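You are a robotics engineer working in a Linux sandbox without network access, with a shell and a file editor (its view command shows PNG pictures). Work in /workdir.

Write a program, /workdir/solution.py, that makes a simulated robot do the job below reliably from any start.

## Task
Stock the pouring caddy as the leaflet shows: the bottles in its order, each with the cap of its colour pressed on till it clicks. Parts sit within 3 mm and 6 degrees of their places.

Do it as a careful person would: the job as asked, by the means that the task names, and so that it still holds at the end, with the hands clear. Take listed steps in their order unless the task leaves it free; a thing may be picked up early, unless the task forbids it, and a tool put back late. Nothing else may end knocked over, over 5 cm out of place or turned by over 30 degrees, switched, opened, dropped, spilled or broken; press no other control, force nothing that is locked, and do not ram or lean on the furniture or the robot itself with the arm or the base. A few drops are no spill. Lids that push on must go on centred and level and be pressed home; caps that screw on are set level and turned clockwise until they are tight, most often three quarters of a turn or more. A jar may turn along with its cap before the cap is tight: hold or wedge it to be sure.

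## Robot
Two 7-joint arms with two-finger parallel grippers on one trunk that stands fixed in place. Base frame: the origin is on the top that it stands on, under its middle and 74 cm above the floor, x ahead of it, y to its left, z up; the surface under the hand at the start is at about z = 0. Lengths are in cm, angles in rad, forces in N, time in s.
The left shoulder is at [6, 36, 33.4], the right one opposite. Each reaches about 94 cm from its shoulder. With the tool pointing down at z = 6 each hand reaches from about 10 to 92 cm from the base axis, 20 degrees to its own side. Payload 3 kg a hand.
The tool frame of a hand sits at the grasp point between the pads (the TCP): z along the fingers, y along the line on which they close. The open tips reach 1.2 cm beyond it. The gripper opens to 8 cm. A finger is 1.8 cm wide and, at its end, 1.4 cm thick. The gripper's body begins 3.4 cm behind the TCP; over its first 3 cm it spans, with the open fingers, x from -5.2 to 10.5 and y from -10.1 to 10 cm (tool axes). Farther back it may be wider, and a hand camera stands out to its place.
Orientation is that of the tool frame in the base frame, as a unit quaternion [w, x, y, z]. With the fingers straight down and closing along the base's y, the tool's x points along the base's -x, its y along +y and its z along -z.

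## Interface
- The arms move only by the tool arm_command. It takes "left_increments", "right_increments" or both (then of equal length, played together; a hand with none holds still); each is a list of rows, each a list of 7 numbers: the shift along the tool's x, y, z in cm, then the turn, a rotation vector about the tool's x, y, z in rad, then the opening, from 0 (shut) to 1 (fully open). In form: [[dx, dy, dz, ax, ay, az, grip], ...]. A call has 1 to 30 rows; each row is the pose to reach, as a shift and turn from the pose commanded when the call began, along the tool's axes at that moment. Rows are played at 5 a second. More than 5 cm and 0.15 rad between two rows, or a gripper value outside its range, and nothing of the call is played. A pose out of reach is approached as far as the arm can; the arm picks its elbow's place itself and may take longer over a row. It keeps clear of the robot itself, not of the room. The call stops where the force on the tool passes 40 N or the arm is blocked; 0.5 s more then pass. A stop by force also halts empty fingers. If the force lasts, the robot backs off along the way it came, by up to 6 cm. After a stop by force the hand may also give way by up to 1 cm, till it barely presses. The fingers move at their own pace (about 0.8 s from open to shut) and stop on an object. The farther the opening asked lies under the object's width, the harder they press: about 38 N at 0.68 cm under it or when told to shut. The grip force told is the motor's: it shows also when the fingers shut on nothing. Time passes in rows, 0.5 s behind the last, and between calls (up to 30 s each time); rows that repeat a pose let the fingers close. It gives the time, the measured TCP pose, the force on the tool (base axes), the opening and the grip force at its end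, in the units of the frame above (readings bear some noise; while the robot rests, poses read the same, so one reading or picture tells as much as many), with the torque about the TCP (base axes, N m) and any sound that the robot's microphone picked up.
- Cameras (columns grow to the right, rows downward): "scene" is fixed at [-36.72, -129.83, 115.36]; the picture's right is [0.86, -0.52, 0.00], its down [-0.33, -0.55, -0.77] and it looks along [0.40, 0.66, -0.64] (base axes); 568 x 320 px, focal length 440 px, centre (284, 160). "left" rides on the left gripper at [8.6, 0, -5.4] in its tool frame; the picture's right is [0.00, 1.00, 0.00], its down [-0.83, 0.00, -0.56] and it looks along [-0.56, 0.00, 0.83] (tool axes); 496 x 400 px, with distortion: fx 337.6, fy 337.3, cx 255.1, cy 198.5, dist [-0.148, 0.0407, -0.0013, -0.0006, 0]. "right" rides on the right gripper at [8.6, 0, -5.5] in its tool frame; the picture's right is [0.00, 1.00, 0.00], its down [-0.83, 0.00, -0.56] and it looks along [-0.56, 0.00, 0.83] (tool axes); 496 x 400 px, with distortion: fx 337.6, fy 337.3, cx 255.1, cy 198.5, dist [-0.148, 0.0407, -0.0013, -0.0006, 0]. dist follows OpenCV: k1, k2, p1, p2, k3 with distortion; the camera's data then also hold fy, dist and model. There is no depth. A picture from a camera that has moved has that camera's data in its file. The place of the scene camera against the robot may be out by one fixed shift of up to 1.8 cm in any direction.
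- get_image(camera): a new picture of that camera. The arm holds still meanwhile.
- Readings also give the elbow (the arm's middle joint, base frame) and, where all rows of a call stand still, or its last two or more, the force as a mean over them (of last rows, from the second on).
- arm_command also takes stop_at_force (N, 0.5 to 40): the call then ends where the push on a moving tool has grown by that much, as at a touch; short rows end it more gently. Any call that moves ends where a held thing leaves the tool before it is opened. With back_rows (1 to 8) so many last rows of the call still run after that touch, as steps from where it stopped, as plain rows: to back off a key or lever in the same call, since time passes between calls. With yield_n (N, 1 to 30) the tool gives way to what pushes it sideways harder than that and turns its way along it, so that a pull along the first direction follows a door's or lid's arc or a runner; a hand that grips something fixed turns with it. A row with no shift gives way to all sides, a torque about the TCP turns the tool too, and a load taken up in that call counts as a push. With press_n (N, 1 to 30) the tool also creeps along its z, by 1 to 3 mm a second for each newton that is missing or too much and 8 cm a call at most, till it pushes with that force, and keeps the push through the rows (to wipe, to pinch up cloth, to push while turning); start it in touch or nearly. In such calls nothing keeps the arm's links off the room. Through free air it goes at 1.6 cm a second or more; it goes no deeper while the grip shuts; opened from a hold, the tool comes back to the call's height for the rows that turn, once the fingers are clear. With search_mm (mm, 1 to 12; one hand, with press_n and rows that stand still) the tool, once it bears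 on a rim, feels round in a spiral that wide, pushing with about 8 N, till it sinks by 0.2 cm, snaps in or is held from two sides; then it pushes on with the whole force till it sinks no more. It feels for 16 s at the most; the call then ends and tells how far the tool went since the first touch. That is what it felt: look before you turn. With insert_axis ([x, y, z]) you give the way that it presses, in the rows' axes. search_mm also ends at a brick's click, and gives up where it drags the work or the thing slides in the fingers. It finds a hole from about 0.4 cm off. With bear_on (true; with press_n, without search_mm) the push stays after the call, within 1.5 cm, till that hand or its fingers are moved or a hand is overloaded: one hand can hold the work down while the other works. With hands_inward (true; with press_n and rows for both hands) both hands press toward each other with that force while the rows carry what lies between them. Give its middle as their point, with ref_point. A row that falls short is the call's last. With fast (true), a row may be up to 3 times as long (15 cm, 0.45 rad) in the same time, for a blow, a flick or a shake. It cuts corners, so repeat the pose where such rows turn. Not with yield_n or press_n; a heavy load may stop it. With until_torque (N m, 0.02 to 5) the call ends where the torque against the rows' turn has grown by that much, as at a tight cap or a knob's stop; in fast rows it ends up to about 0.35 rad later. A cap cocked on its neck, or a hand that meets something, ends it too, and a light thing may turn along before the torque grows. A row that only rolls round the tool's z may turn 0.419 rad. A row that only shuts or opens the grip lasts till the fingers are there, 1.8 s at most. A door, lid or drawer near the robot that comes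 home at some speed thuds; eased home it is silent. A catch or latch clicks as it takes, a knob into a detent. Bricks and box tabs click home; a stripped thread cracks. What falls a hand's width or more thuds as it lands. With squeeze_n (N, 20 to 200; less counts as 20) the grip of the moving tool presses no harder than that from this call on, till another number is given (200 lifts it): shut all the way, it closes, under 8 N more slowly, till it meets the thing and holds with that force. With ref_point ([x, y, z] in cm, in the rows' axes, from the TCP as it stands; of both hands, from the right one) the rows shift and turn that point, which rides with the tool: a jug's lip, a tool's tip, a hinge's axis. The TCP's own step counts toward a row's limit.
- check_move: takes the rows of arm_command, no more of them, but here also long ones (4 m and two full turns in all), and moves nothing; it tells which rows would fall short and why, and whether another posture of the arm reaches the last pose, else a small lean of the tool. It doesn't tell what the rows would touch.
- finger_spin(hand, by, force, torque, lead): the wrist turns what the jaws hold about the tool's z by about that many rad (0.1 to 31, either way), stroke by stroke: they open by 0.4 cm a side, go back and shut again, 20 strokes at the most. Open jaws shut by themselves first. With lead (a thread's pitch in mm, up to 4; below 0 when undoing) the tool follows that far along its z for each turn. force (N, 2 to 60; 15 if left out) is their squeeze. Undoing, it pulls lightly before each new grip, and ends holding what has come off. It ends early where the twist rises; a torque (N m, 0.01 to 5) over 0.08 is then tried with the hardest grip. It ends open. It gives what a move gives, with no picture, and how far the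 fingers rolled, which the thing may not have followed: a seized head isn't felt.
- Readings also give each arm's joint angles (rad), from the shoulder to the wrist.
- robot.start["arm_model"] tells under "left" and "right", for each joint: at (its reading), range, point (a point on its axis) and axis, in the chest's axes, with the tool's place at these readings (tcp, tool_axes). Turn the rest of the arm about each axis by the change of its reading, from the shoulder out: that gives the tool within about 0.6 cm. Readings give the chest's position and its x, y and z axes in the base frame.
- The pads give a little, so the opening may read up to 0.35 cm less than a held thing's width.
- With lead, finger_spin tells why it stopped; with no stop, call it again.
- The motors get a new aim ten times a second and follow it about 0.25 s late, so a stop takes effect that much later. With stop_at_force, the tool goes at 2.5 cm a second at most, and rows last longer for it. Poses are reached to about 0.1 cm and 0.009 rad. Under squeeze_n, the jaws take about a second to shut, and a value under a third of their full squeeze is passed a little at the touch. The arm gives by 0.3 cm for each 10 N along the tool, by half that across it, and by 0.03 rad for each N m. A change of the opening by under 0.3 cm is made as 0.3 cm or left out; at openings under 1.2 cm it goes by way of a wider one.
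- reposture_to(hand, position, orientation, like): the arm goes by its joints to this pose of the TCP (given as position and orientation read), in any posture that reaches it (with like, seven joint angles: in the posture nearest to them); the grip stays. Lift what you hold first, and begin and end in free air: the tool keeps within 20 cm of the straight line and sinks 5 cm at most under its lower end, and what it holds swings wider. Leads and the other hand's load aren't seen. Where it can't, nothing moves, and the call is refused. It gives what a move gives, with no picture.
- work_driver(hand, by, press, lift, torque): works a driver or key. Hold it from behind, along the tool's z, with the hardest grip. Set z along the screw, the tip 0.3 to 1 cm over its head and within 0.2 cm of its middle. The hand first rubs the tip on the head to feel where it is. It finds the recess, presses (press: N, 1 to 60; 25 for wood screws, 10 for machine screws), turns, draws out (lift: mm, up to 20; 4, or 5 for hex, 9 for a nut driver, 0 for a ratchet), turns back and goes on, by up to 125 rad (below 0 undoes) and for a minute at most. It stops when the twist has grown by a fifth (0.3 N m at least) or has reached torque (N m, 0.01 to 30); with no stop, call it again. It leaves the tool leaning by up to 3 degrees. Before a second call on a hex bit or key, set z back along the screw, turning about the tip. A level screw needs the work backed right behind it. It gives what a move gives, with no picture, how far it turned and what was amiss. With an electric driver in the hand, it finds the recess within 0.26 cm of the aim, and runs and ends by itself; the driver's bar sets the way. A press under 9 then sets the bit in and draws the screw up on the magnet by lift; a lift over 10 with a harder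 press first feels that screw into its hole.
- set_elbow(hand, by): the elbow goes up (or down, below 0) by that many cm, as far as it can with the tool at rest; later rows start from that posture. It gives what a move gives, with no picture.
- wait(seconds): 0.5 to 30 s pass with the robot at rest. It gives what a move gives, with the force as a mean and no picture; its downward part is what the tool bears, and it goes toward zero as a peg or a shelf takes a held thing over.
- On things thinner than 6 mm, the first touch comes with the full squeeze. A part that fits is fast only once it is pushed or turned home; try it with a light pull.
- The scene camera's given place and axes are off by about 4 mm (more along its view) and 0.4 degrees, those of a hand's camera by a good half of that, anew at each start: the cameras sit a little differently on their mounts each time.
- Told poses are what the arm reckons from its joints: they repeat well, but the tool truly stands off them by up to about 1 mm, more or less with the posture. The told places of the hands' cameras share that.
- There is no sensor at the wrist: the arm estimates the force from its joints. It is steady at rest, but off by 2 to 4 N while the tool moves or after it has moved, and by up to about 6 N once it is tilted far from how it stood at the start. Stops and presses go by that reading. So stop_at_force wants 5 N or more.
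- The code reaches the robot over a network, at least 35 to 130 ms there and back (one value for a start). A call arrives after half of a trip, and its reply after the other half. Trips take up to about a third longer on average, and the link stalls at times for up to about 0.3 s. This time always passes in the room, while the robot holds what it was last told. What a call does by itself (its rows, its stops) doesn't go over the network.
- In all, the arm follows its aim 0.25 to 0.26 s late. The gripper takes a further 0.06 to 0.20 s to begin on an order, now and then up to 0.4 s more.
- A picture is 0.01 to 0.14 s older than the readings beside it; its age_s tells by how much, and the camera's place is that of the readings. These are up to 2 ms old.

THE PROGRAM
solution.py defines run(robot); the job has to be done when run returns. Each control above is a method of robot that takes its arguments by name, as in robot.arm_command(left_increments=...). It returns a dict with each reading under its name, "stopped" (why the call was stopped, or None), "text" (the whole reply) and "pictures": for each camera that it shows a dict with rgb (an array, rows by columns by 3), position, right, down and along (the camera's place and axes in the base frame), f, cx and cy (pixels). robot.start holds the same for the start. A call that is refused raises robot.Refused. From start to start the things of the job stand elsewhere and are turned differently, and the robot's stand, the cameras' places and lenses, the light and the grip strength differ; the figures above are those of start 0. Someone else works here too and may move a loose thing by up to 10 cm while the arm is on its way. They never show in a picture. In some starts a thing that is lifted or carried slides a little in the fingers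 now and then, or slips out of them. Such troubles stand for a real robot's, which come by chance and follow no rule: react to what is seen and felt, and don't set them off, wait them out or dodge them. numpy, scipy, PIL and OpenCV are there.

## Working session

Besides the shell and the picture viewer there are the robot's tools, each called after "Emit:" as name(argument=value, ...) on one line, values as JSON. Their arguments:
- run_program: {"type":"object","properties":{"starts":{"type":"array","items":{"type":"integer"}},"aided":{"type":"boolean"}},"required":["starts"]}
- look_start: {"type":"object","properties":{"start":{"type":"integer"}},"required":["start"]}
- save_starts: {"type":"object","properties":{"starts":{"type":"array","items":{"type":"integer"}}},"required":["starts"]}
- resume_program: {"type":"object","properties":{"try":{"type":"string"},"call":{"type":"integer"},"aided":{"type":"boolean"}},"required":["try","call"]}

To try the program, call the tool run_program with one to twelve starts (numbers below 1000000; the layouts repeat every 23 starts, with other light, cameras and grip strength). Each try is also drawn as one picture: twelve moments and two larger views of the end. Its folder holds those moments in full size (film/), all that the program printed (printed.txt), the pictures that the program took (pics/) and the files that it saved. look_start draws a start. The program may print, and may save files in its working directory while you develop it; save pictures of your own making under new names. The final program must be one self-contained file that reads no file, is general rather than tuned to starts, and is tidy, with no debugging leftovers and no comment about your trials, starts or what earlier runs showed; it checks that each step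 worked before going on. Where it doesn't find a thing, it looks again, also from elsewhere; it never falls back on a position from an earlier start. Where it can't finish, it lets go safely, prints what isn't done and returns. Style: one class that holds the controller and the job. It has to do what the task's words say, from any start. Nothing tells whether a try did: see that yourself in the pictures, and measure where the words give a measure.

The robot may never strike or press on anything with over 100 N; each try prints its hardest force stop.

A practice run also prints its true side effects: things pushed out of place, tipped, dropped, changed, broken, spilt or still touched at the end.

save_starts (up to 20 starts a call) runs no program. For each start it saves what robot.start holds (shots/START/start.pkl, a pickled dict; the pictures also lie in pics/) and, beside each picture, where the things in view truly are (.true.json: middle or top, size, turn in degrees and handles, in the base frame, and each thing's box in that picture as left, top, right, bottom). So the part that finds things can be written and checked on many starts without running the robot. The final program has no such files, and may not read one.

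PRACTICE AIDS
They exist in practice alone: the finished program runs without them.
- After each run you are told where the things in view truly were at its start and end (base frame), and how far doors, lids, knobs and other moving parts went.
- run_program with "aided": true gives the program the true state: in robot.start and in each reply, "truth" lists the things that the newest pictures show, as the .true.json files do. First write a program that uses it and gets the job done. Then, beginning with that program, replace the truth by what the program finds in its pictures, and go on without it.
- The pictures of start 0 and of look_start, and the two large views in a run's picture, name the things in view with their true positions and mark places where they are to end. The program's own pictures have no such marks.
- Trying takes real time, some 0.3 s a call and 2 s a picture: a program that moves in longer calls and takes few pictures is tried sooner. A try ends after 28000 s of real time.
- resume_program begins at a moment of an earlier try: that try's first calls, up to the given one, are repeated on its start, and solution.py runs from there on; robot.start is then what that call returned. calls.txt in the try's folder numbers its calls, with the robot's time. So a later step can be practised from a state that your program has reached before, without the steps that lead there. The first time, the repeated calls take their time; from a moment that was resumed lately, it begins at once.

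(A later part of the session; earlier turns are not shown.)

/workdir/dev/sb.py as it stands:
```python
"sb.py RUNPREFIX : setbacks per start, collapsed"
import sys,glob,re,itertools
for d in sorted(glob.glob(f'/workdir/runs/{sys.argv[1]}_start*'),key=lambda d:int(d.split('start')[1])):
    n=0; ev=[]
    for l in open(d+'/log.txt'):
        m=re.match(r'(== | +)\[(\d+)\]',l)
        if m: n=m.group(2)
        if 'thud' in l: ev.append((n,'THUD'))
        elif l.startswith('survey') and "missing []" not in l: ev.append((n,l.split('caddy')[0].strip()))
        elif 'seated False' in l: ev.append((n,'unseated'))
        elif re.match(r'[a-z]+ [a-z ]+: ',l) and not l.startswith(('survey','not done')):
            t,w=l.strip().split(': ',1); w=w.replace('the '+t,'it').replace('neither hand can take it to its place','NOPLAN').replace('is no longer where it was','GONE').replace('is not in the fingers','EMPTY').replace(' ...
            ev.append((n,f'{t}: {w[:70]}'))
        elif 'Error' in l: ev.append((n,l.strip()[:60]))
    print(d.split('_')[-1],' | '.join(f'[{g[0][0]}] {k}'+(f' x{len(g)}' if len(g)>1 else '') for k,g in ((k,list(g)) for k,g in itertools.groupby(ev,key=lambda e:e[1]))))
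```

Emit:
run_program(starts=[152,153,154,155,156,157,158,159,160,161,162,163], aided=true)

```text
start 152: the program ran to its end; ended at 1296 s after 844 calls; force stops 0; side effects: none; picture: runs/036_start152/film.png
truly, at the start (base frame, cm): pouring caddy middle [30.9, -17.8, 2.1], turned -86.0 degrees; red paint bottle middle [18.0, 10.2, 4.9], turned -119.0 degrees; orange paint bottle middle [22.7, 24.0, 4.9], turned -51.0 degrees; yellow paint bottle middle [46.4, 29.6, 4.9], turned -26.0 degrees; green paint bottle middle [9.1, -1.2, 4.9], turned 165.0 degrees; blue paint bottle middle [37.5, 31.4, 4.9], turned 19.0 degrees; purple paint bottle middle [56.0, 20.0, 4.9], turned -93.0 degrees; split cup middle [32.3, -42.6, 2.5], turned 121.0 degrees; cup divider middle [48.0, 1.6, 3.8], turned -101.0 degrees; paint stirrer middle [46.1, -8.1, 6.3], turned -11.0 degrees; cup divider middle [47.0, -3.3, 3.8], turned -101.0 degrees; paint stirrer middle [45.2, -13.0, 6.3], turned -11.0 degrees; measuring cup middle [46.8, -50.9, 2.4], turned 117.0 degrees; flower strainer middle [52.9, -43.0, 2.7], turned -136.0 degrees; small black canvas middle [28.9, -54.5, 0.9], turned -156.0 degrees; red spout cap middle [21.7, -45.1, 0.9], turned -8.0 degrees
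truly, at the end (base frame, cm): pouring caddy middle [30.9, -17.9, 2.1], turned -86.0 degrees; red paint bottle middle [34.5, -9.5, 6.0], turned 139.0 degrees; orange paint bottle middle [35.6, -25.6, 6.0], turned -106.0 degrees; yellow paint bottle middle [34.9, -14.9, 6.0], turned -97.0 degrees; green paint bottle middle [34.2, -4.2, 6.0], turned -176.0 degrees; blue paint bottle middle [35.9, -31.1, 6.0], turned 38.0 degrees; purple paint bottle middle [35.2, -20.3, 6.0], turned 121.0 degrees; split cup middle [26.7, -6.4, 3.6], turned -86.0 degrees; cup divider middle [26.8, -7.7, 4.8], turned -86.0 degrees; paint stirrer middle [30.4, -33.5, 6.9], turned -86.0 degrees; cup divider middle [26.6, -5.1, 4.8], turned 94.0 degrees; paint stirrer middle [26.7, -33.7, 6.9], turned -86.0 degrees; measuring cup middle [27.3, -14.6, 3.5], turned -74.0 degrees; flower strainer middle [27.7, -21.3, 3.8], turned -55.0 degrees; small black canvas middle [28.2, -28.1, 4.0], turned -176.0 degrees; red spout cap middle [34.5, -9.5, 10.3], turned -17.0 degrees
not done: []
END calls 844 t=1296 real=1441 cpu=114

start 153: the program ran to its end; ended at 1212 s after 814 calls; force stops 0; side effects: none; picture: runs/036_start153/film.png
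truly, at the start (base frame, cm): pouring caddy middle [31.1, -9.8, 2.1], turned -90.0 degrees; red paint bottle middle [24.4, 22.9, 4.9], turned 96.0 degrees; orange paint bottle middle [58.7, 12.4, 4.9], turned 171.0 degrees; yellow paint bottle middle [53.7, 18.8, 4.9], turned 106.0 degrees; green paint bottle middle [15.6, -9.1, 4.9], turned 126.0 degrees; blue paint bottle middle [16.2, 5.2, 4.9], turned -129.0 degrees; purple paint bottle middle [19.3, 17.3, 4.9], turned 80.0 degrees; split cup middle [17.2, -53.5, 2.5], turned 27.0 degrees; cup divider middle [45.0, -1.1, 3.8], turned -89.0 degrees; paint stirrer middle [45.2, -10.9, 6.3], turned 1.0 degrees; cup divider middle [45.1, -6.1, 3.8], turned -89.0 degrees; paint stirrer middle [45.3, -15.9, 6.3], turned 1.0 degrees; measuring cup middle [13.4, -22.1, 2.4], turned 51.0 degrees; flower strainer middle [24.3, -43.1, 2.7], turned -122.0 degrees; small black canvas middle [43.7, -35.4, 0.9], turned -112.0 degrees; red spout cap middle [46.8, -47.2, 0.9], turned -130.0 degrees
truly, at the end (base frame, cm): pouring caddy middle [31.1, -9.8, 2.1], turned -90.0 degrees; red paint bottle middle [35.3, -1.8, 6.0], turned 20.0 degrees; orange paint bottle middle [35.3, -17.9, 6.0], turned 141.0 degrees; yellow paint bottle middle [35.4, -7.1, 6.0], turned 60.0 degrees; green paint bottle middle [35.4, 3.7, 6.0], turned 140.0 degrees; blue paint bottle middle [35.2, -23.3, 6.0], turned -159.0 degrees; purple paint bottle middle [35.3, -12.5, 6.0], turned 80.0 degrees; split cup middle [27.8, 2.0, 3.6], turned -91.0 degrees; cup divider middle [27.8, 0.7, 4.8], turned 89.0 degrees; paint stirrer middle [29.4, -25.3, 6.9], turned -90.0 degrees; cup divider middle [27.8, 3.3, 4.8], turned 89.0 degrees; paint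 stirrer middle [25.9, -25.3, 6.9], turned -90.0 degrees; measuring cup middle [27.8, -6.2, 3.5], turned -114.0 degrees; flower strainer middle [27.7, -13.0, 3.8], turned -1.0 degrees; small black canvas middle [27.6, -19.9, 4.0], turned -90.0 degrees; red spout cap middle [35.3, -1.8, 10.3], turned -7.0 degrees
not done: []
END calls 814 t=1212 real=1383 cpu=104

start 154: the program ran to its end; ended at 1365 s after 916 calls; force stops 1, the hardest at 40 N; side effects: none; picture: runs/036_start154/film.png
truly, at the start (base frame, cm): pouring caddy middle [31.6, -2.2, 2.1], turned -89.0 degrees; red paint bottle middle [18.5, 14.3, 4.9], turned -104.0 degrees; orange paint bottle middle [44.0, 16.2, 4.9], turned -33.0 degrees; yellow paint bottle middle [22.0, 34.3, 4.9], turned -106.0 degrees; green paint bottle middle [11.3, 1.0, 4.9], turned -139.0 degrees; purple paint bottle middle [36.9, 33.5, 4.9], turned -49.0 degrees; split cup middle [41.2, -31.4, 2.5], turned 148.0 degrees; cup divider middle [44.7, 5.6, 3.8], turned -92.0 degrees; paint stirrer middle [44.3, -4.2, 6.3], turned -2.0 degrees; cup divider middle [44.5, 0.6, 3.8], turned -92.0 degrees; paint stirrer middle [44.1, -9.2, 6.3], turned -2.0 degrees; measuring cup middle [17.0, -24.8, 2.4], turned -146.0 degrees; small black canvas middle [43.2, -44.9, 0.9], turned 164.0 degrees; red spout cap middle [24.8, -33.2, 0.9], turned -2.0 degrees; orange spout cap middle [33.1, -32.6, 0.9], turned -159.0 degrees; yellow spout cap middle [25.0, -26.2, 0.9], turned -160.0 degrees
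truly, at the end (base frame, cm): pouring caddy middle [31.6, -2.2, 2.1], turned -89.0 degrees; red paint bottle middle [35.6, 6.0, 6.0], turned -148.0 degrees; orange paint bottle middle [36.0, -10.2, 6.0], turned -47.0 degrees; yellow paint bottle middle [35.7, 0.7, 6.0], turned -74.0 degrees; green paint bottle middle [35.5, 11.4, 6.0], turned -167.0 degrees; blue paint bottle middle [36.0, -15.6, 6.0], turned 112.0 degrees; purple paint bottle middle [35.9, -4.8, 6.0], turned -138.0 degrees; split cup middle [27.9, 9.6, 3.6], turned 91.0 degrees; cup divider middle [27.9, 8.3, 4.8], turned 91.0 degrees; paint stirrer middle [30.3, -17.8, 6.9], turned -89.0 degrees; cup divider middle [27.9, 10.9, 4.8], turned 91.0 degrees; paint stirrer middle [26.7, -17.7, 6.9], turned -89.0 degrees; measuring cup middle [28.2, 1.4, 3.5], turned 61.0 degrees; flower strainer middle [28.3, -5.4, 3.8], turned 165.0 degrees; small black canvas middle [28.5, -12.2, 4.0], turned 91.0 degrees; red spout cap middle [35.6, 6.0, 10.3], turned 85.0 degrees
not done: []
END calls 916 t=1366 real=1523 cpu=132

start 155: the program ran to its end; ended at 1327 s after 852 calls; force stops 0; side effects: none; picture: runs/036_start155/film.png
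truly, at the start (base frame, cm): pouring caddy middle [31.0, 27.0, 2.1], turned -90.0 degrees; red paint bottle middle [18.5, 30.0, 4.9], turned 134.0 degrees; orange paint bottle middle [29.1, 51.7, 4.9], turned -88.0 degrees; yellow paint bottle middle [17.4, 21.5, 4.9], turned 62.0 degrees; green paint bottle middle [49.9, 40.4, 4.9], turned -65.0 degrees; blue paint bottle middle [43.8, 45.3, 4.9], turned -2.0 degrees; purple paint bottle middle [39.0, 55.0, 4.9], turned 104.0 degrees; split cup middle [35.8, 0.8, 2.5], turned -162.0 degrees; cup divider middle [44.5, 34.1, 3.8], turned -86.0 degrees; paint stirrer middle [45.1, 24.3, 6.3], turned 4.0 degrees; cup divider middle [44.8, 29.1, 3.8], turned -86.0 degrees; paint stirrer middle [45.5, 19.3, 6.3], turned 4.0 degrees; measuring cup middle [5.6, 13.3, 2.4], turned 53.0 degrees; flower strainer middle [58.6, -4.3, 2.7], turned -141.0 degrees; small black canvas middle [34.3, -10.6, 0.9], turned -41.0 degrees; red spout cap middle [13.2, 5.1, 0.9], turned 11.0 degrees
truly, at the end (base frame, cm): pouring caddy middle [31.0, 27.0, 2.1], turned -90.0 degrees; red paint bottle middle [35.1, 35.1, 6.0], turned 74.0 degrees; orange paint bottle middle [35.1, 18.9, 6.0], turned -103.0 degrees; yellow paint bottle middle [35.2, 29.6, 6.0], turned 16.0 degrees; green paint bottle middle [35.1, 40.5, 6.0], turned -35.0 degrees; blue paint bottle middle [35.2, 13.6, 6.0], turned -77.0 degrees; purple paint bottle middle [35.1, 24.3, 6.0], turned 89.0 degrees; split cup middle [27.6, 38.9, 3.6], turned 90.0 degrees; cup divider middle [27.6, 37.6, 4.8], turned 90.0 degrees; paint stirrer middle [29.4, 11.5, 6.9], turned 90.0 degrees; cup divider middle [27.6, 40.2, 4.8], turned -90.0 degrees; paint stirrer middle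 [25.8, 11.5, 6.9], turned 90.0 degrees; measuring cup middle [27.6, 30.7, 3.5], turned -116.0 degrees; flower strainer middle [27.6, 23.8, 3.8], turned -81.0 degrees; small black canvas middle [27.6, 17.0, 4.0], turned -180.0 degrees; red spout cap middle [35.1, 35.1, 10.3], turned -82.0 degrees
not done: []
END calls 852 t=1327 real=1551 cpu=173

start 156: the program ran to its end; ended at 1388 s after 913 calls; force stops 0; side effects: none; picture: runs/036_start156/film.png
truly, at the start (base frame, cm): pouring caddy middle [30.5, 5.5, 2.1], turned -90.0 degrees; red paint bottle middle [15.6, 4.8, 4.9], turned -17.0 degrees; orange paint bottle middle [36.3, 33.3, 4.9], turned 166.0 degrees; yellow paint bottle middle [29.3, 44.2, 4.9], turned 145.0 degrees; green paint bottle middle [51.9, 40.3, 4.9], turned -67.0 degrees; blue paint bottle middle [13.3, 22.0, 4.9], turned -53.0 degrees; purple paint bottle middle [45.8, 32.9, 4.9], turned -38.0 degrees; split cup middle [43.0, -34.4, 2.5], turned -101.0 degrees; measuring cup middle [11.6, -18.0, 2.4], turned 122.0 degrees; flower strainer middle [44.7, -11.0, 2.7], turned 133.0 degrees; small black canvas middle [50.2, -22.1, 0.9], turned 73.0 degrees; red spout cap middle [37.7, -27.2, 0.9], turned -102.0 degrees; orange spout cap middle [15.1, 11.2, 0.9], turned -39.0 degrees; yellow spout cap middle [37.1, -21.0, 0.9], turned 21.0 degrees; green spout cap middle [29.0, -19.8, 0.9], turned 158.0 degrees; blue spout cap middle [18.9, -9.7, 0.9], turned 7.0 degrees
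truly, at the end (base frame, cm): pouring caddy middle [30.5, 5.5, 2.1], turned -90.0 degrees; red paint bottle middle [34.6, 13.7, 6.0], turned -62.0 degrees; orange paint bottle middle [34.7, -2.6, 6.0], turned 93.0 degrees; yellow paint bottle middle [34.5, 8.2, 6.0], turned 101.0 degrees; green paint bottle middle [34.5, 19.0, 6.0], turned -111.0 degrees; blue paint bottle middle [34.7, -7.9, 6.0], turned -67.0 degrees; purple paint bottle middle [34.6, 2.8, 6.0], turned -97.0 degrees; split cup middle [27.1, 17.3, 3.6], turned -90.0 degrees; cup divider middle [27.1, 16.0, 4.8], turned -90.0 degrees; paint stirrer middle [29.0, -10.0, 6.9], turned -90.0 degrees; cup divider middle [27.0, 18.6, 4.8], turned 90.0 degrees; paint stirrer middle [25.6, -10.0, 6.9], turned -90.0 degrees; measuring cup middle [27.0, 9.0, 3.5], turned -139.0 degrees; flower strainer middle [27.1, 2.2, 3.8], turned 147.0 degrees; small black canvas middle [27.1, -4.5, 4.0], turned 0.0 degrees; red spout cap middle [34.6, 13.7, 10.3], turned -74.0 degrees
not done: []
END calls 913 t=1388 real=1563 cpu=158

start 157: the program ran to its end; ended at 1113 s after 773 calls; force stops 0; side effects: none; picture: runs/036_start157/film.png
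truly, at the start (base frame, cm): pouring caddy middle [30.6, 16.7, 2.1], turned -89.0 degrees; red paint bottle middle [26.2, 54.4, 4.9], turned 59.0 degrees; orange paint bottle middle [49.7, 35.3, 4.9], turned 133.0 degrees; yellow paint bottle middle [50.5, 56.1, 4.9], turned -158.0 degrees; green paint bottle middle [36.9, 50.0, 4.9], turned -14.0 degrees; blue paint bottle middle [41.3, 39.4, 4.9], turned 139.0 degrees; purple paint bottle middle [17.9, 20.0, 4.9], turned 70.0 degrees; split cup middle [57.5, -11.9, 2.5], turned -122.0 degrees; cup divider middle [43.1, 29.1, 3.8], turned -87.0 degrees; paint stirrer middle [43.6, 19.3, 6.3], turned 3.0 degrees; cup divider middle [43.4, 24.1, 3.8], turned -87.0 degrees; paint stirrer middle [43.8, 14.3, 6.3], turned 3.0 degrees; measuring cup middle [23.1, -8.3, 2.4], turned 178.0 degrees; flower strainer middle [36.9, -12.2, 2.7], turned 58.0 degrees; small black canvas middle [15.8, -24.8, 0.9], turned -113.0 degrees; orange spout cap middle [40.1, -30.0, 0.9], turned 28.0 degrees
truly, at the end (base frame, cm): pouring caddy middle [30.5, 16.7, 2.1], turned -89.0 degrees; red paint bottle middle [34.5, 24.9, 6.0], turned 15.0 degrees; orange paint bottle middle [34.8, 8.7, 6.0], turned 89.0 degrees; yellow paint bottle middle [34.6, 19.5, 6.0], turned 98.0 degrees; green paint bottle middle [34.5, 30.2, 6.0], turned -13.0 degrees; blue paint bottle middle [35.0, 3.3, 6.0], turned 65.0 degrees; purple paint bottle middle [34.7, 14.1, 6.0], turned 11.0 degrees; split cup middle [26.9, 28.4, 3.6], turned -89.0 degrees; cup divider middle [26.9, 27.1, 4.8], turned 91.0 degrees; paint stirrer middle [29.2, 1.2, 6.9], turned -89.0 degrees; cup divider middle [27.0, 29.6, 4.8], turned -89.0 degrees; paint stirrer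 middle [25.6, 1.1, 6.9], turned 91.0 degrees; measuring cup middle [27.1, 20.2, 3.5], turned -1.0 degrees; flower strainer middle [27.2, 13.4, 3.8], turned -16.0 degrees; small black canvas middle [27.4, 6.6, 4.0], turned 1.0 degrees; red spout cap middle [34.5, 24.9, 10.3], turned 8.0 degrees
not done: []
END calls 773 t=1113 real=1300 cpu=100

start 158: the program ran to its end; ended at 2730 s after 1577 calls; force stops 1, the hardest at 40 N; side effects: caddy purple cap on the floor; picture: runs/036_start158/film.png
truly, at the start (base frame, cm): pouring caddy middle [31.0, 7.0, 2.1], turned -90.0 degrees; red paint bottle middle [27.1, 33.3, 4.9], turned -56.0 degrees; orange paint bottle middle [52.1, 40.9, 4.9], turned -131.0 degrees; yellow paint bottle middle [43.8, 47.6, 4.9], turned -106.0 degrees; green paint bottle middle [35.3, 32.9, 4.9], turned -104.0 degrees; blue paint bottle middle [29.5, 40.1, 4.9], turned -178.0 degrees; split cup middle [35.2, -24.2, 2.5], turned -117.0 degrees; cup divider middle [44.0, 14.5, 3.8], turned -90.0 degrees; paint stirrer middle [44.0, 4.7, 6.3], turned 0.0 degrees; cup divider middle [44.0, 9.5, 3.8], turned -90.0 degrees; paint stirrer middle [44.0, -0.3, 6.3], turned 0.0 degrees; measuring cup middle [56.4, -21.6, 2.4], turned -110.0 degrees; flower strainer middle [45.8, -24.0, 2.7], turned -37.0 degrees; small black canvas middle [57.9, -30.5, 0.9], turned -2.0 degrees; red spout cap middle [30.6, -16.0, 0.9], turned -148.0 degrees; orange spout cap middle [33.4, -35.3, 0.9], turned 112.0 degrees
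truly, at the end (base frame, cm): pouring caddy middle [31.0, 7.0, 2.1], turned -90.0 degrees; red paint bottle middle [35.1, 15.1, 6.0], turned -40.0 degrees; orange paint bottle middle [35.2, -1.1, 6.0], turned -176.0 degrees; yellow paint bottle middle [35.2, 9.8, 6.0], turned -150.0 degrees; green paint bottle middle [35.1, 20.5, 6.0], turned -104.0 degrees; blue paint bottle middle [35.2, -6.4, 6.0], turned 122.0 degrees; purple paint bottle middle [35.3, 4.3, 6.0], turned -172.0 degrees; split cup middle [27.6, 18.9, 3.6], turned 90.0 degrees; cup divider middle [27.6, 17.6, 4.8], turned -90.0 degrees; paint stirrer middle [29.4, -8.5, 6.9], turned 90.0 degrees; cup divider middle [27.5, 20.2, 4.8], turned -90.0 degrees; paint stirrer middle [25.8, -8.5, 6.9], turned 90.0 degrees; measuring cup middle [27.6, 10.6, 3.5], turned 159.0 degrees; flower strainer middle [27.6, 3.8, 3.8], turned -6.0 degrees; small black canvas middle [27.5, -3.0, 4.0], turned -180.0 degrees; red spout cap middle [35.1, 15.1, 10.3], turned -8.0 degrees
not done: ['purple cap']
END calls 1577 t=2730 real=2805 cpu=638

start 159: the program ran to its end; ended at 3766 s after 2015 calls; force stops 0; side effects: none; picture: runs/036_start159/film.png
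truly, at the start (base frame, cm): pouring caddy middle [31.0, 42.0, 2.1], turned -90.0 degrees; red paint bottle middle [16.1, 45.1, 4.9], turned -36.0 degrees; orange paint bottle middle [44.1, 59.1, 4.9], turned 119.0 degrees; yellow paint bottle middle [55.7, 69.8, 4.9], turned -142.0 degrees; green paint bottle middle [38.6, 67.9, 4.9], turned -122.0 degrees; blue paint bottle middle [15.4, 54.9, 4.9], turned 163.0 degrees; split cup middle [35.9, 18.5, 2.5], turned -85.0 degrees; cup divider middle [45.0, 44.9, 3.8], turned -89.0 degrees; paint stirrer middle [45.2, 35.1, 6.3], turned 1.0 degrees; cup divider middle [45.1, 39.9, 3.8], turned -89.0 degrees; paint stirrer middle [45.3, 30.1, 6.3], turned 1.0 degrees; measuring cup middle [7.5, 20.2, 2.4], turned -127.0 degrees; flower strainer middle [56.1, 13.5, 2.7], turned 0.0 degrees; small black canvas middle [17.6, 6.1, 0.9], turned -82.0 degrees; red spout cap middle [41.8, 20.1, 0.9], turned 94.0 degrees; orange spout cap middle [45.7, -0.1, 0.9], turned 156.0 degrees
truly, at the end (base frame, cm): pouring caddy middle [31.0, 42.0, 2.1], turned -90.0 degrees; red paint bottle middle [35.1, 50.2, 6.0], turned -96.0 degrees; orange paint bottle middle [35.2, 34.0, 6.0], turned 85.0 degrees; yellow paint bottle middle [35.2, 44.7, 6.0], turned -156.0 degrees; green paint bottle middle [35.1, 55.5, 6.0], turned -152.0 degrees; blue paint bottle middle [35.2, 28.6, 6.0], turned 73.0 degrees; purple paint bottle middle [35.1, 39.3, 6.0], turned 7.0 degrees; split cup middle [27.6, 53.8, 3.6], turned -90.0 degrees; cup divider middle [27.5, 52.5, 4.8], turned -90.0 degrees; paint stirrer middle [29.4, 26.5, 6.9], turned 90.0 degrees; cup divider middle [27.6, 55.2, 4.8], turned -90.0 degrees; paint stirrer middle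 [25.8, 26.5, 6.9], turned 90.0 degrees; measuring cup middle [27.6, 45.5, 3.5], turned 56.0 degrees; flower strainer middle [27.6, 38.8, 3.8], turned -31.0 degrees; small black canvas middle [27.6, 32.0, 4.0], turned -89.0 degrees; red spout cap middle [35.1, 50.2, 10.3], turned -111.0 degrees
not done: ['orange cap']
END calls 2015 t=3766 real=3690 cpu=1027

start 160: the program ran to its end; ended at 1657 s after 1032 calls; force stops 0; side effects: none; picture: runs/036_start160/film.png
truly, at the start (base frame, cm): pouring caddy middle [31.0, 47.0, 2.1], turned -90.0 degrees; red paint bottle middle [20.4, 48.0, 4.9], turned 0.0 degrees; orange paint bottle middle [41.5, 70.9, 4.9], turned 34.0 degrees; yellow paint bottle middle [10.0, 81.4, 4.9], turned 109.0 degrees; green paint bottle middle [27.5, 76.6, 4.9], turned -146.0 degrees; blue paint bottle middle [11.1, 68.8, 4.9], turned -119.0 degrees; purple paint bottle middle [40.6, 81.1, 4.9], turned 49.0 degrees; split cup middle [30.9, 13.2, 2.5], turned 29.0 degrees; cup divider middle [44.6, 55.7, 3.8], turned -77.0 degrees; paint stirrer middle [46.9, 46.1, 6.3], turned 13.0 degrees; cup divider middle [45.8, 50.8, 3.8], turned -77.0 degrees; paint stirrer middle [48.1, 41.3, 6.3], turned 13.0 degrees; measuring cup middle [18.2, 26.1, 2.4], turned -141.0 degrees; flower strainer middle [44.3, 7.4, 2.7], turned -12.0 degrees; small black canvas middle [47.1, 30.4, 0.9], turned 33.0 degrees; yellow spout cap middle [17.2, 43.3, 0.9], turned -150.0 degrees
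truly, at the end (base frame, cm): pouring caddy middle [31.0, 47.0, 2.1], turned -90.0 degrees; red paint bottle middle [35.1, 55.2, 6.0], turned -26.0 degrees; orange paint bottle middle [35.1, 38.9, 6.0], turned 19.0 degrees; yellow paint bottle middle [35.1, 49.7, 6.0], turned 138.0 degrees; green paint bottle middle [35.2, 60.4, 6.0], turned 171.0 degrees; blue paint bottle middle [35.1, 33.5, 6.0], turned -147.0 degrees; purple paint bottle middle [35.2, 44.4, 6.0], turned 139.0 degrees; split cup middle [27.5, 58.8, 3.6], turned 90.0 degrees; cup divider middle [27.5, 57.5, 4.8], turned -90.0 degrees; paint stirrer middle [29.4, 31.5, 6.9], turned -90.0 degrees; cup divider middle [27.5, 60.1, 4.8], turned -90.0 degrees; paint stirrer middle [25.8, 31.5, 6.9], turned 90.0 degrees; measuring cup middle [27.6, 50.6, 3.5], turned 129.0 degrees; flower strainer middle [27.6, 43.8, 3.8], turned 108.0 degrees; small black canvas middle [27.6, 37.0, 4.0], turned 90.0 degrees; red spout cap middle [35.1, 55.2, 10.3], turned -38.0 degrees
not done: []
END calls 1032 t=1657 real=1782 cpu=236

start 161: the program ran to its end; ended at 1417 s after 912 calls; force stops 0; side effects: none; picture: runs/036_start161/film.png
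truly, at the start (base frame, cm): pouring caddy middle [30.7, -13.7, 2.1], turned -90.0 degrees; red paint bottle middle [39.9, 11.0, 4.9], turned 43.0 degrees; orange paint bottle middle [15.9, 25.6, 4.9], turned 33.0 degrees; yellow paint bottle middle [11.2, -7.7, 4.9], turned 166.0 degrees; green paint bottle middle [23.1, 21.8, 4.9], turned -37.0 degrees; blue paint bottle middle [50.0, 13.9, 4.9], turned -147.0 degrees; purple paint bottle middle [46.5, 5.3, 4.9], turned -58.0 degrees; split cup middle [36.5, -40.5, 2.5], turned -97.0 degrees; paint stirrer middle [46.0, -16.1, 6.3], turned -2.0 degrees; paint stirrer middle [45.9, -21.1, 6.3], turned -2.0 degrees; measuring cup middle [22.9, -36.1, 2.4], turned 179.0 degrees; flower strainer middle [36.5, -51.3, 2.7], turned 116.0 degrees; small black canvas middle [49.7, -40.7, 0.9], turned 44.0 degrees; red spout cap middle [17.6, -36.5, 0.9], turned -107.0 degrees; orange spout cap middle [45.7, -26.6, 0.9], turned -130.0 degrees; green spout cap middle [19.0, -21.5, 0.9], turned 78.0 degrees
truly, at the end (base frame, cm): pouring caddy middle [30.8, -13.7, 2.1], turned -90.0 degrees; red paint bottle middle [35.0, -5.6, 6.0], turned 74.0 degrees; orange paint bottle middle [34.9, -21.8, 6.0], turned 62.0 degrees; yellow paint bottle middle [35.0, -10.9, 6.0], turned -180.0 degrees; green paint bottle middle [35.0, -0.2, 6.0], turned -53.0 degrees; blue paint bottle middle [34.9, -27.1, 6.0], turned -178.0 degrees; purple paint bottle middle [35.0, -16.3, 6.0], turned -118.0 degrees; split cup middle [27.5, -1.9, 3.6], turned -91.0 degrees; cup divider middle [27.5, -3.2, 4.8], turned -91.0 degrees; paint stirrer middle [29.1, -29.2, 6.9], turned -90.0 degrees; cup divider middle [27.6, -0.6, 4.8], turned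 -91.0 degrees; paint stirrer middle [25.5, -29.1, 6.9], turned -90.0 degrees; measuring cup middle [27.4, -10.0, 3.5], turned 163.0 degrees; flower strainer middle [27.4, -16.8, 3.8], turned -170.0 degrees; small black canvas middle [27.3, -23.7, 4.0], turned 0.0 degrees; red spout cap middle [35.0, -5.6, 10.3], turned -8.0 degrees
not done: []
END calls 912 t=1417 real=1662 cpu=237

start 162: the program ran to its end; ended at 1276 s after 827 calls; force stops 1, the hardest at 40 N; side effects: none; picture: runs/036_start162/film.png
truly, at the start (base frame, cm): pouring caddy middle [30.9, -0.4, 2.1], turned -91.0 degrees; red paint bottle middle [47.4, 25.4, 4.9], turned 62.0 degrees; orange paint bottle middle [44.5, 37.0, 4.9], turned -86.0 degrees; green paint bottle middle [30.8, 23.0, 4.9], turned 165.0 degrees; purple paint bottle middle [48.2, 14.3, 4.9], turned 165.0 degrees; split cup middle [32.2, -25.5, 2.5], turned -130.0 degrees; cup divider middle [45.0, 7.4, 3.8], turned -76.0 degrees; paint stirrer middle [47.4, -2.1, 6.3], turned 14.0 degrees; cup divider middle [46.3, 2.5, 3.8], turned -76.0 degrees; paint stirrer middle [48.7, -7.0, 6.3], turned 14.0 degrees; measuring cup middle [31.4, -34.3, 2.4], turned 84.0 degrees; flower strainer middle [19.8, -43.1, 2.7], turned -74.0 degrees; small black canvas middle [41.7, -24.7, 0.9], turned -90.0 degrees; red spout cap middle [37.6, -49.0, 0.9], turned -101.0 degrees; orange spout cap middle [47.9, -14.5, 0.9], turned -1.0 degrees; green spout cap middle [54.2, -30.8, 0.9], turned -29.0 degrees
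truly, at the end (base frame, cm): pouring caddy middle [30.9, -0.4, 2.1], turned -91.0 degrees; red paint bottle middle [35.2, 7.7, 6.0], turned 76.0 degrees; orange paint bottle middle [34.9, -8.6, 6.0], turned -177.0 degrees; yellow paint bottle middle [35.2, 2.2, 6.0], turned 104.0 degrees; green paint bottle middle [35.3, 12.9, 6.0], turned 164.0 degrees; blue paint bottle middle [34.8, -13.9, 6.0], turned -149.0 degrees; purple paint bottle middle [35.1, -3.2, 6.0], turned 149.0 degrees; split cup middle [27.6, 11.3, 3.6], turned 89.0 degrees; cup divider middle [27.6, 10.0, 4.8], turned 89.0 degrees; paint stirrer middle [29.0, -15.9, 6.9], turned -91.0 degrees; cup divider middle [27.7, 12.6, 4.8], turned -91.0 degrees; paint stirrer middle [25.5, -15.9, 6.9], turned -91.0 degrees; measuring cup middle [27.6, 3.2, 3.5], turned -174.0 degrees; flower strainer middle [27.4, -3.6, 3.8], turned 90.0 degrees; small black canvas middle [27.3, -10.4, 4.0], turned 89.0 degrees; red spout cap middle [35.2, 7.7, 10.3], turned -45.0 degrees
not done: []
END calls 827 t=1276 real=1409 cpu=118

start 163: the program ran to its end; ended at 1292 s after 887 calls; force stops 0; side effects: none; picture: runs/036_start163/film.png
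truly, at the start (base frame, cm): pouring caddy middle [31.1, 48.1, 2.1], turned -92.0 degrees; red paint bottle middle [38.2, 77.1, 4.9], turned -12.0 degrees; orange paint bottle middle [45.7, 77.3, 4.9], turned -180.0 degrees; yellow paint bottle middle [41.5, 83.8, 4.9], turned -146.0 degrees; green paint bottle middle [27.0, 76.6, 4.9], turned -26.0 degrees; blue paint bottle middle [43.7, 67.7, 4.9], turned -48.0 degrees; purple paint bottle middle [13.7, 74.2, 4.9], turned 131.0 degrees; split cup middle [43.7, 14.2, 2.5], turned -119.0 degrees; cup divider middle [44.7, 55.4, 3.8], turned -85.0 degrees; paint stirrer middle [45.6, 45.7, 6.3], turned 5.0 degrees; cup divider middle [45.1, 50.5, 3.8], turned -85.0 degrees; paint stirrer middle [46.0, 40.7, 6.3], turned 5.0 degrees; flower strainer middle [31.5, 21.9, 2.7], turned -104.0 degrees; small black canvas middle [49.3, 32.4, 0.9], turned 175.0 degrees; red spout cap middle [15.5, 57.1, 0.9], turned 50.0 degrees; yellow spout cap middle [54.7, 19.6, 0.9], turned -142.0 degrees
truly, at the end (base frame, cm): pouring caddy middle [31.1, 48.1, 2.1], turned -92.0 degrees; red paint bottle middle [35.5, 56.0, 6.0], turned 1.0 degrees; orange paint bottle middle [35.0, 39.8, 6.0], turned 133.0 degrees; yellow paint bottle middle [35.3, 50.6, 6.0], turned 152.0 degrees; green paint bottle middle [35.7, 61.5, 6.0], turned -32.0 degrees; blue paint bottle middle [34.8, 34.5, 6.0], turned -146.0 degrees; purple paint bottle middle [35.1, 45.2, 6.0], turned 98.0 degrees; split cup middle [28.0, 60.0, 3.6], turned -92.0 degrees; cup divider middle [28.0, 58.7, 4.8], turned -92.0 degrees; paint stirrer middle [28.9, 32.7, 6.9], turned -92.0 degrees; cup divider middle [28.1, 61.3, 4.8], turned -92.0 degrees; paint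 stirrer middle [25.3, 32.8, 6.9], turned 88.0 degrees; measuring cup middle [27.8, 51.9, 3.5], turned 134.0 degrees; flower strainer middle [27.6, 45.0, 3.8], turned 89.0 degrees; small black canvas middle [27.3, 38.3, 4.0], turned 178.0 degrees; red spout cap middle [35.5, 56.0, 10.3], turned 34.0 degrees
not done: []
END calls 887 t=1292 real=1483 cpu=121
```

```bash
cd /workdir; python3 dev/sb.py 036 | cut -c1-220 | head -120
```

```text
start152 [743] sky measuring cup: it does not go in
start153 [539] white split cup: row 3 (right hand): the force on the tool changed by as much as was as x2
start154 [291] red cap: row 7 (left hand): the held thing left the tool | [522] orange cap: the sky measuring cup GONE | [745] black canvas: it does not go in
start155 
start156 [160] orange bottle: it EMPTY | [733] sky measuring cup: it does not go in | [792] THUD | [792] birch stirrer: stopped (left hand): the held thing left the tool | [818] birch stirrer: it had to be dragged free
start157 
start158 [437] THUD | [437] purple cap: stopped (left hand): the held thing left the tool | [438] THUD | [539] purple cap: the right arm falls short | [549] purple cap: it EMPTY x3 | [651] purple cap: row 4 (right hand):
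start159 [94] THUD | [94] yellow bottle: it EMPTY | [166] THUD | [166] orange bottle: it EMPTY | [295] THUD | [295] red cap: it EMPTY | [503] THUD | [503] orange cap: stopped (left hand): the held thing left the tool | [
start160 [49] THUD | [49] green bottle: it EMPTY | [135] yellow bottle: it EMPTY | [230] blue bottle: it EMPTY | [254] THUD | [254] blue bottle: stopped (left hand): the held thing left the tool | [474] yellow cap: row 5
start161 [290] red cap: it GONE | [390] yellow cap: it has shifted | [758] black canvas: it does not go in
start162 
start163 [294] THUD | [294] red cap: stopped (left hand): the held thing left the tool | [747] sky measuring cup: it does not go in | [809] birch stirrer: it does not go in
```

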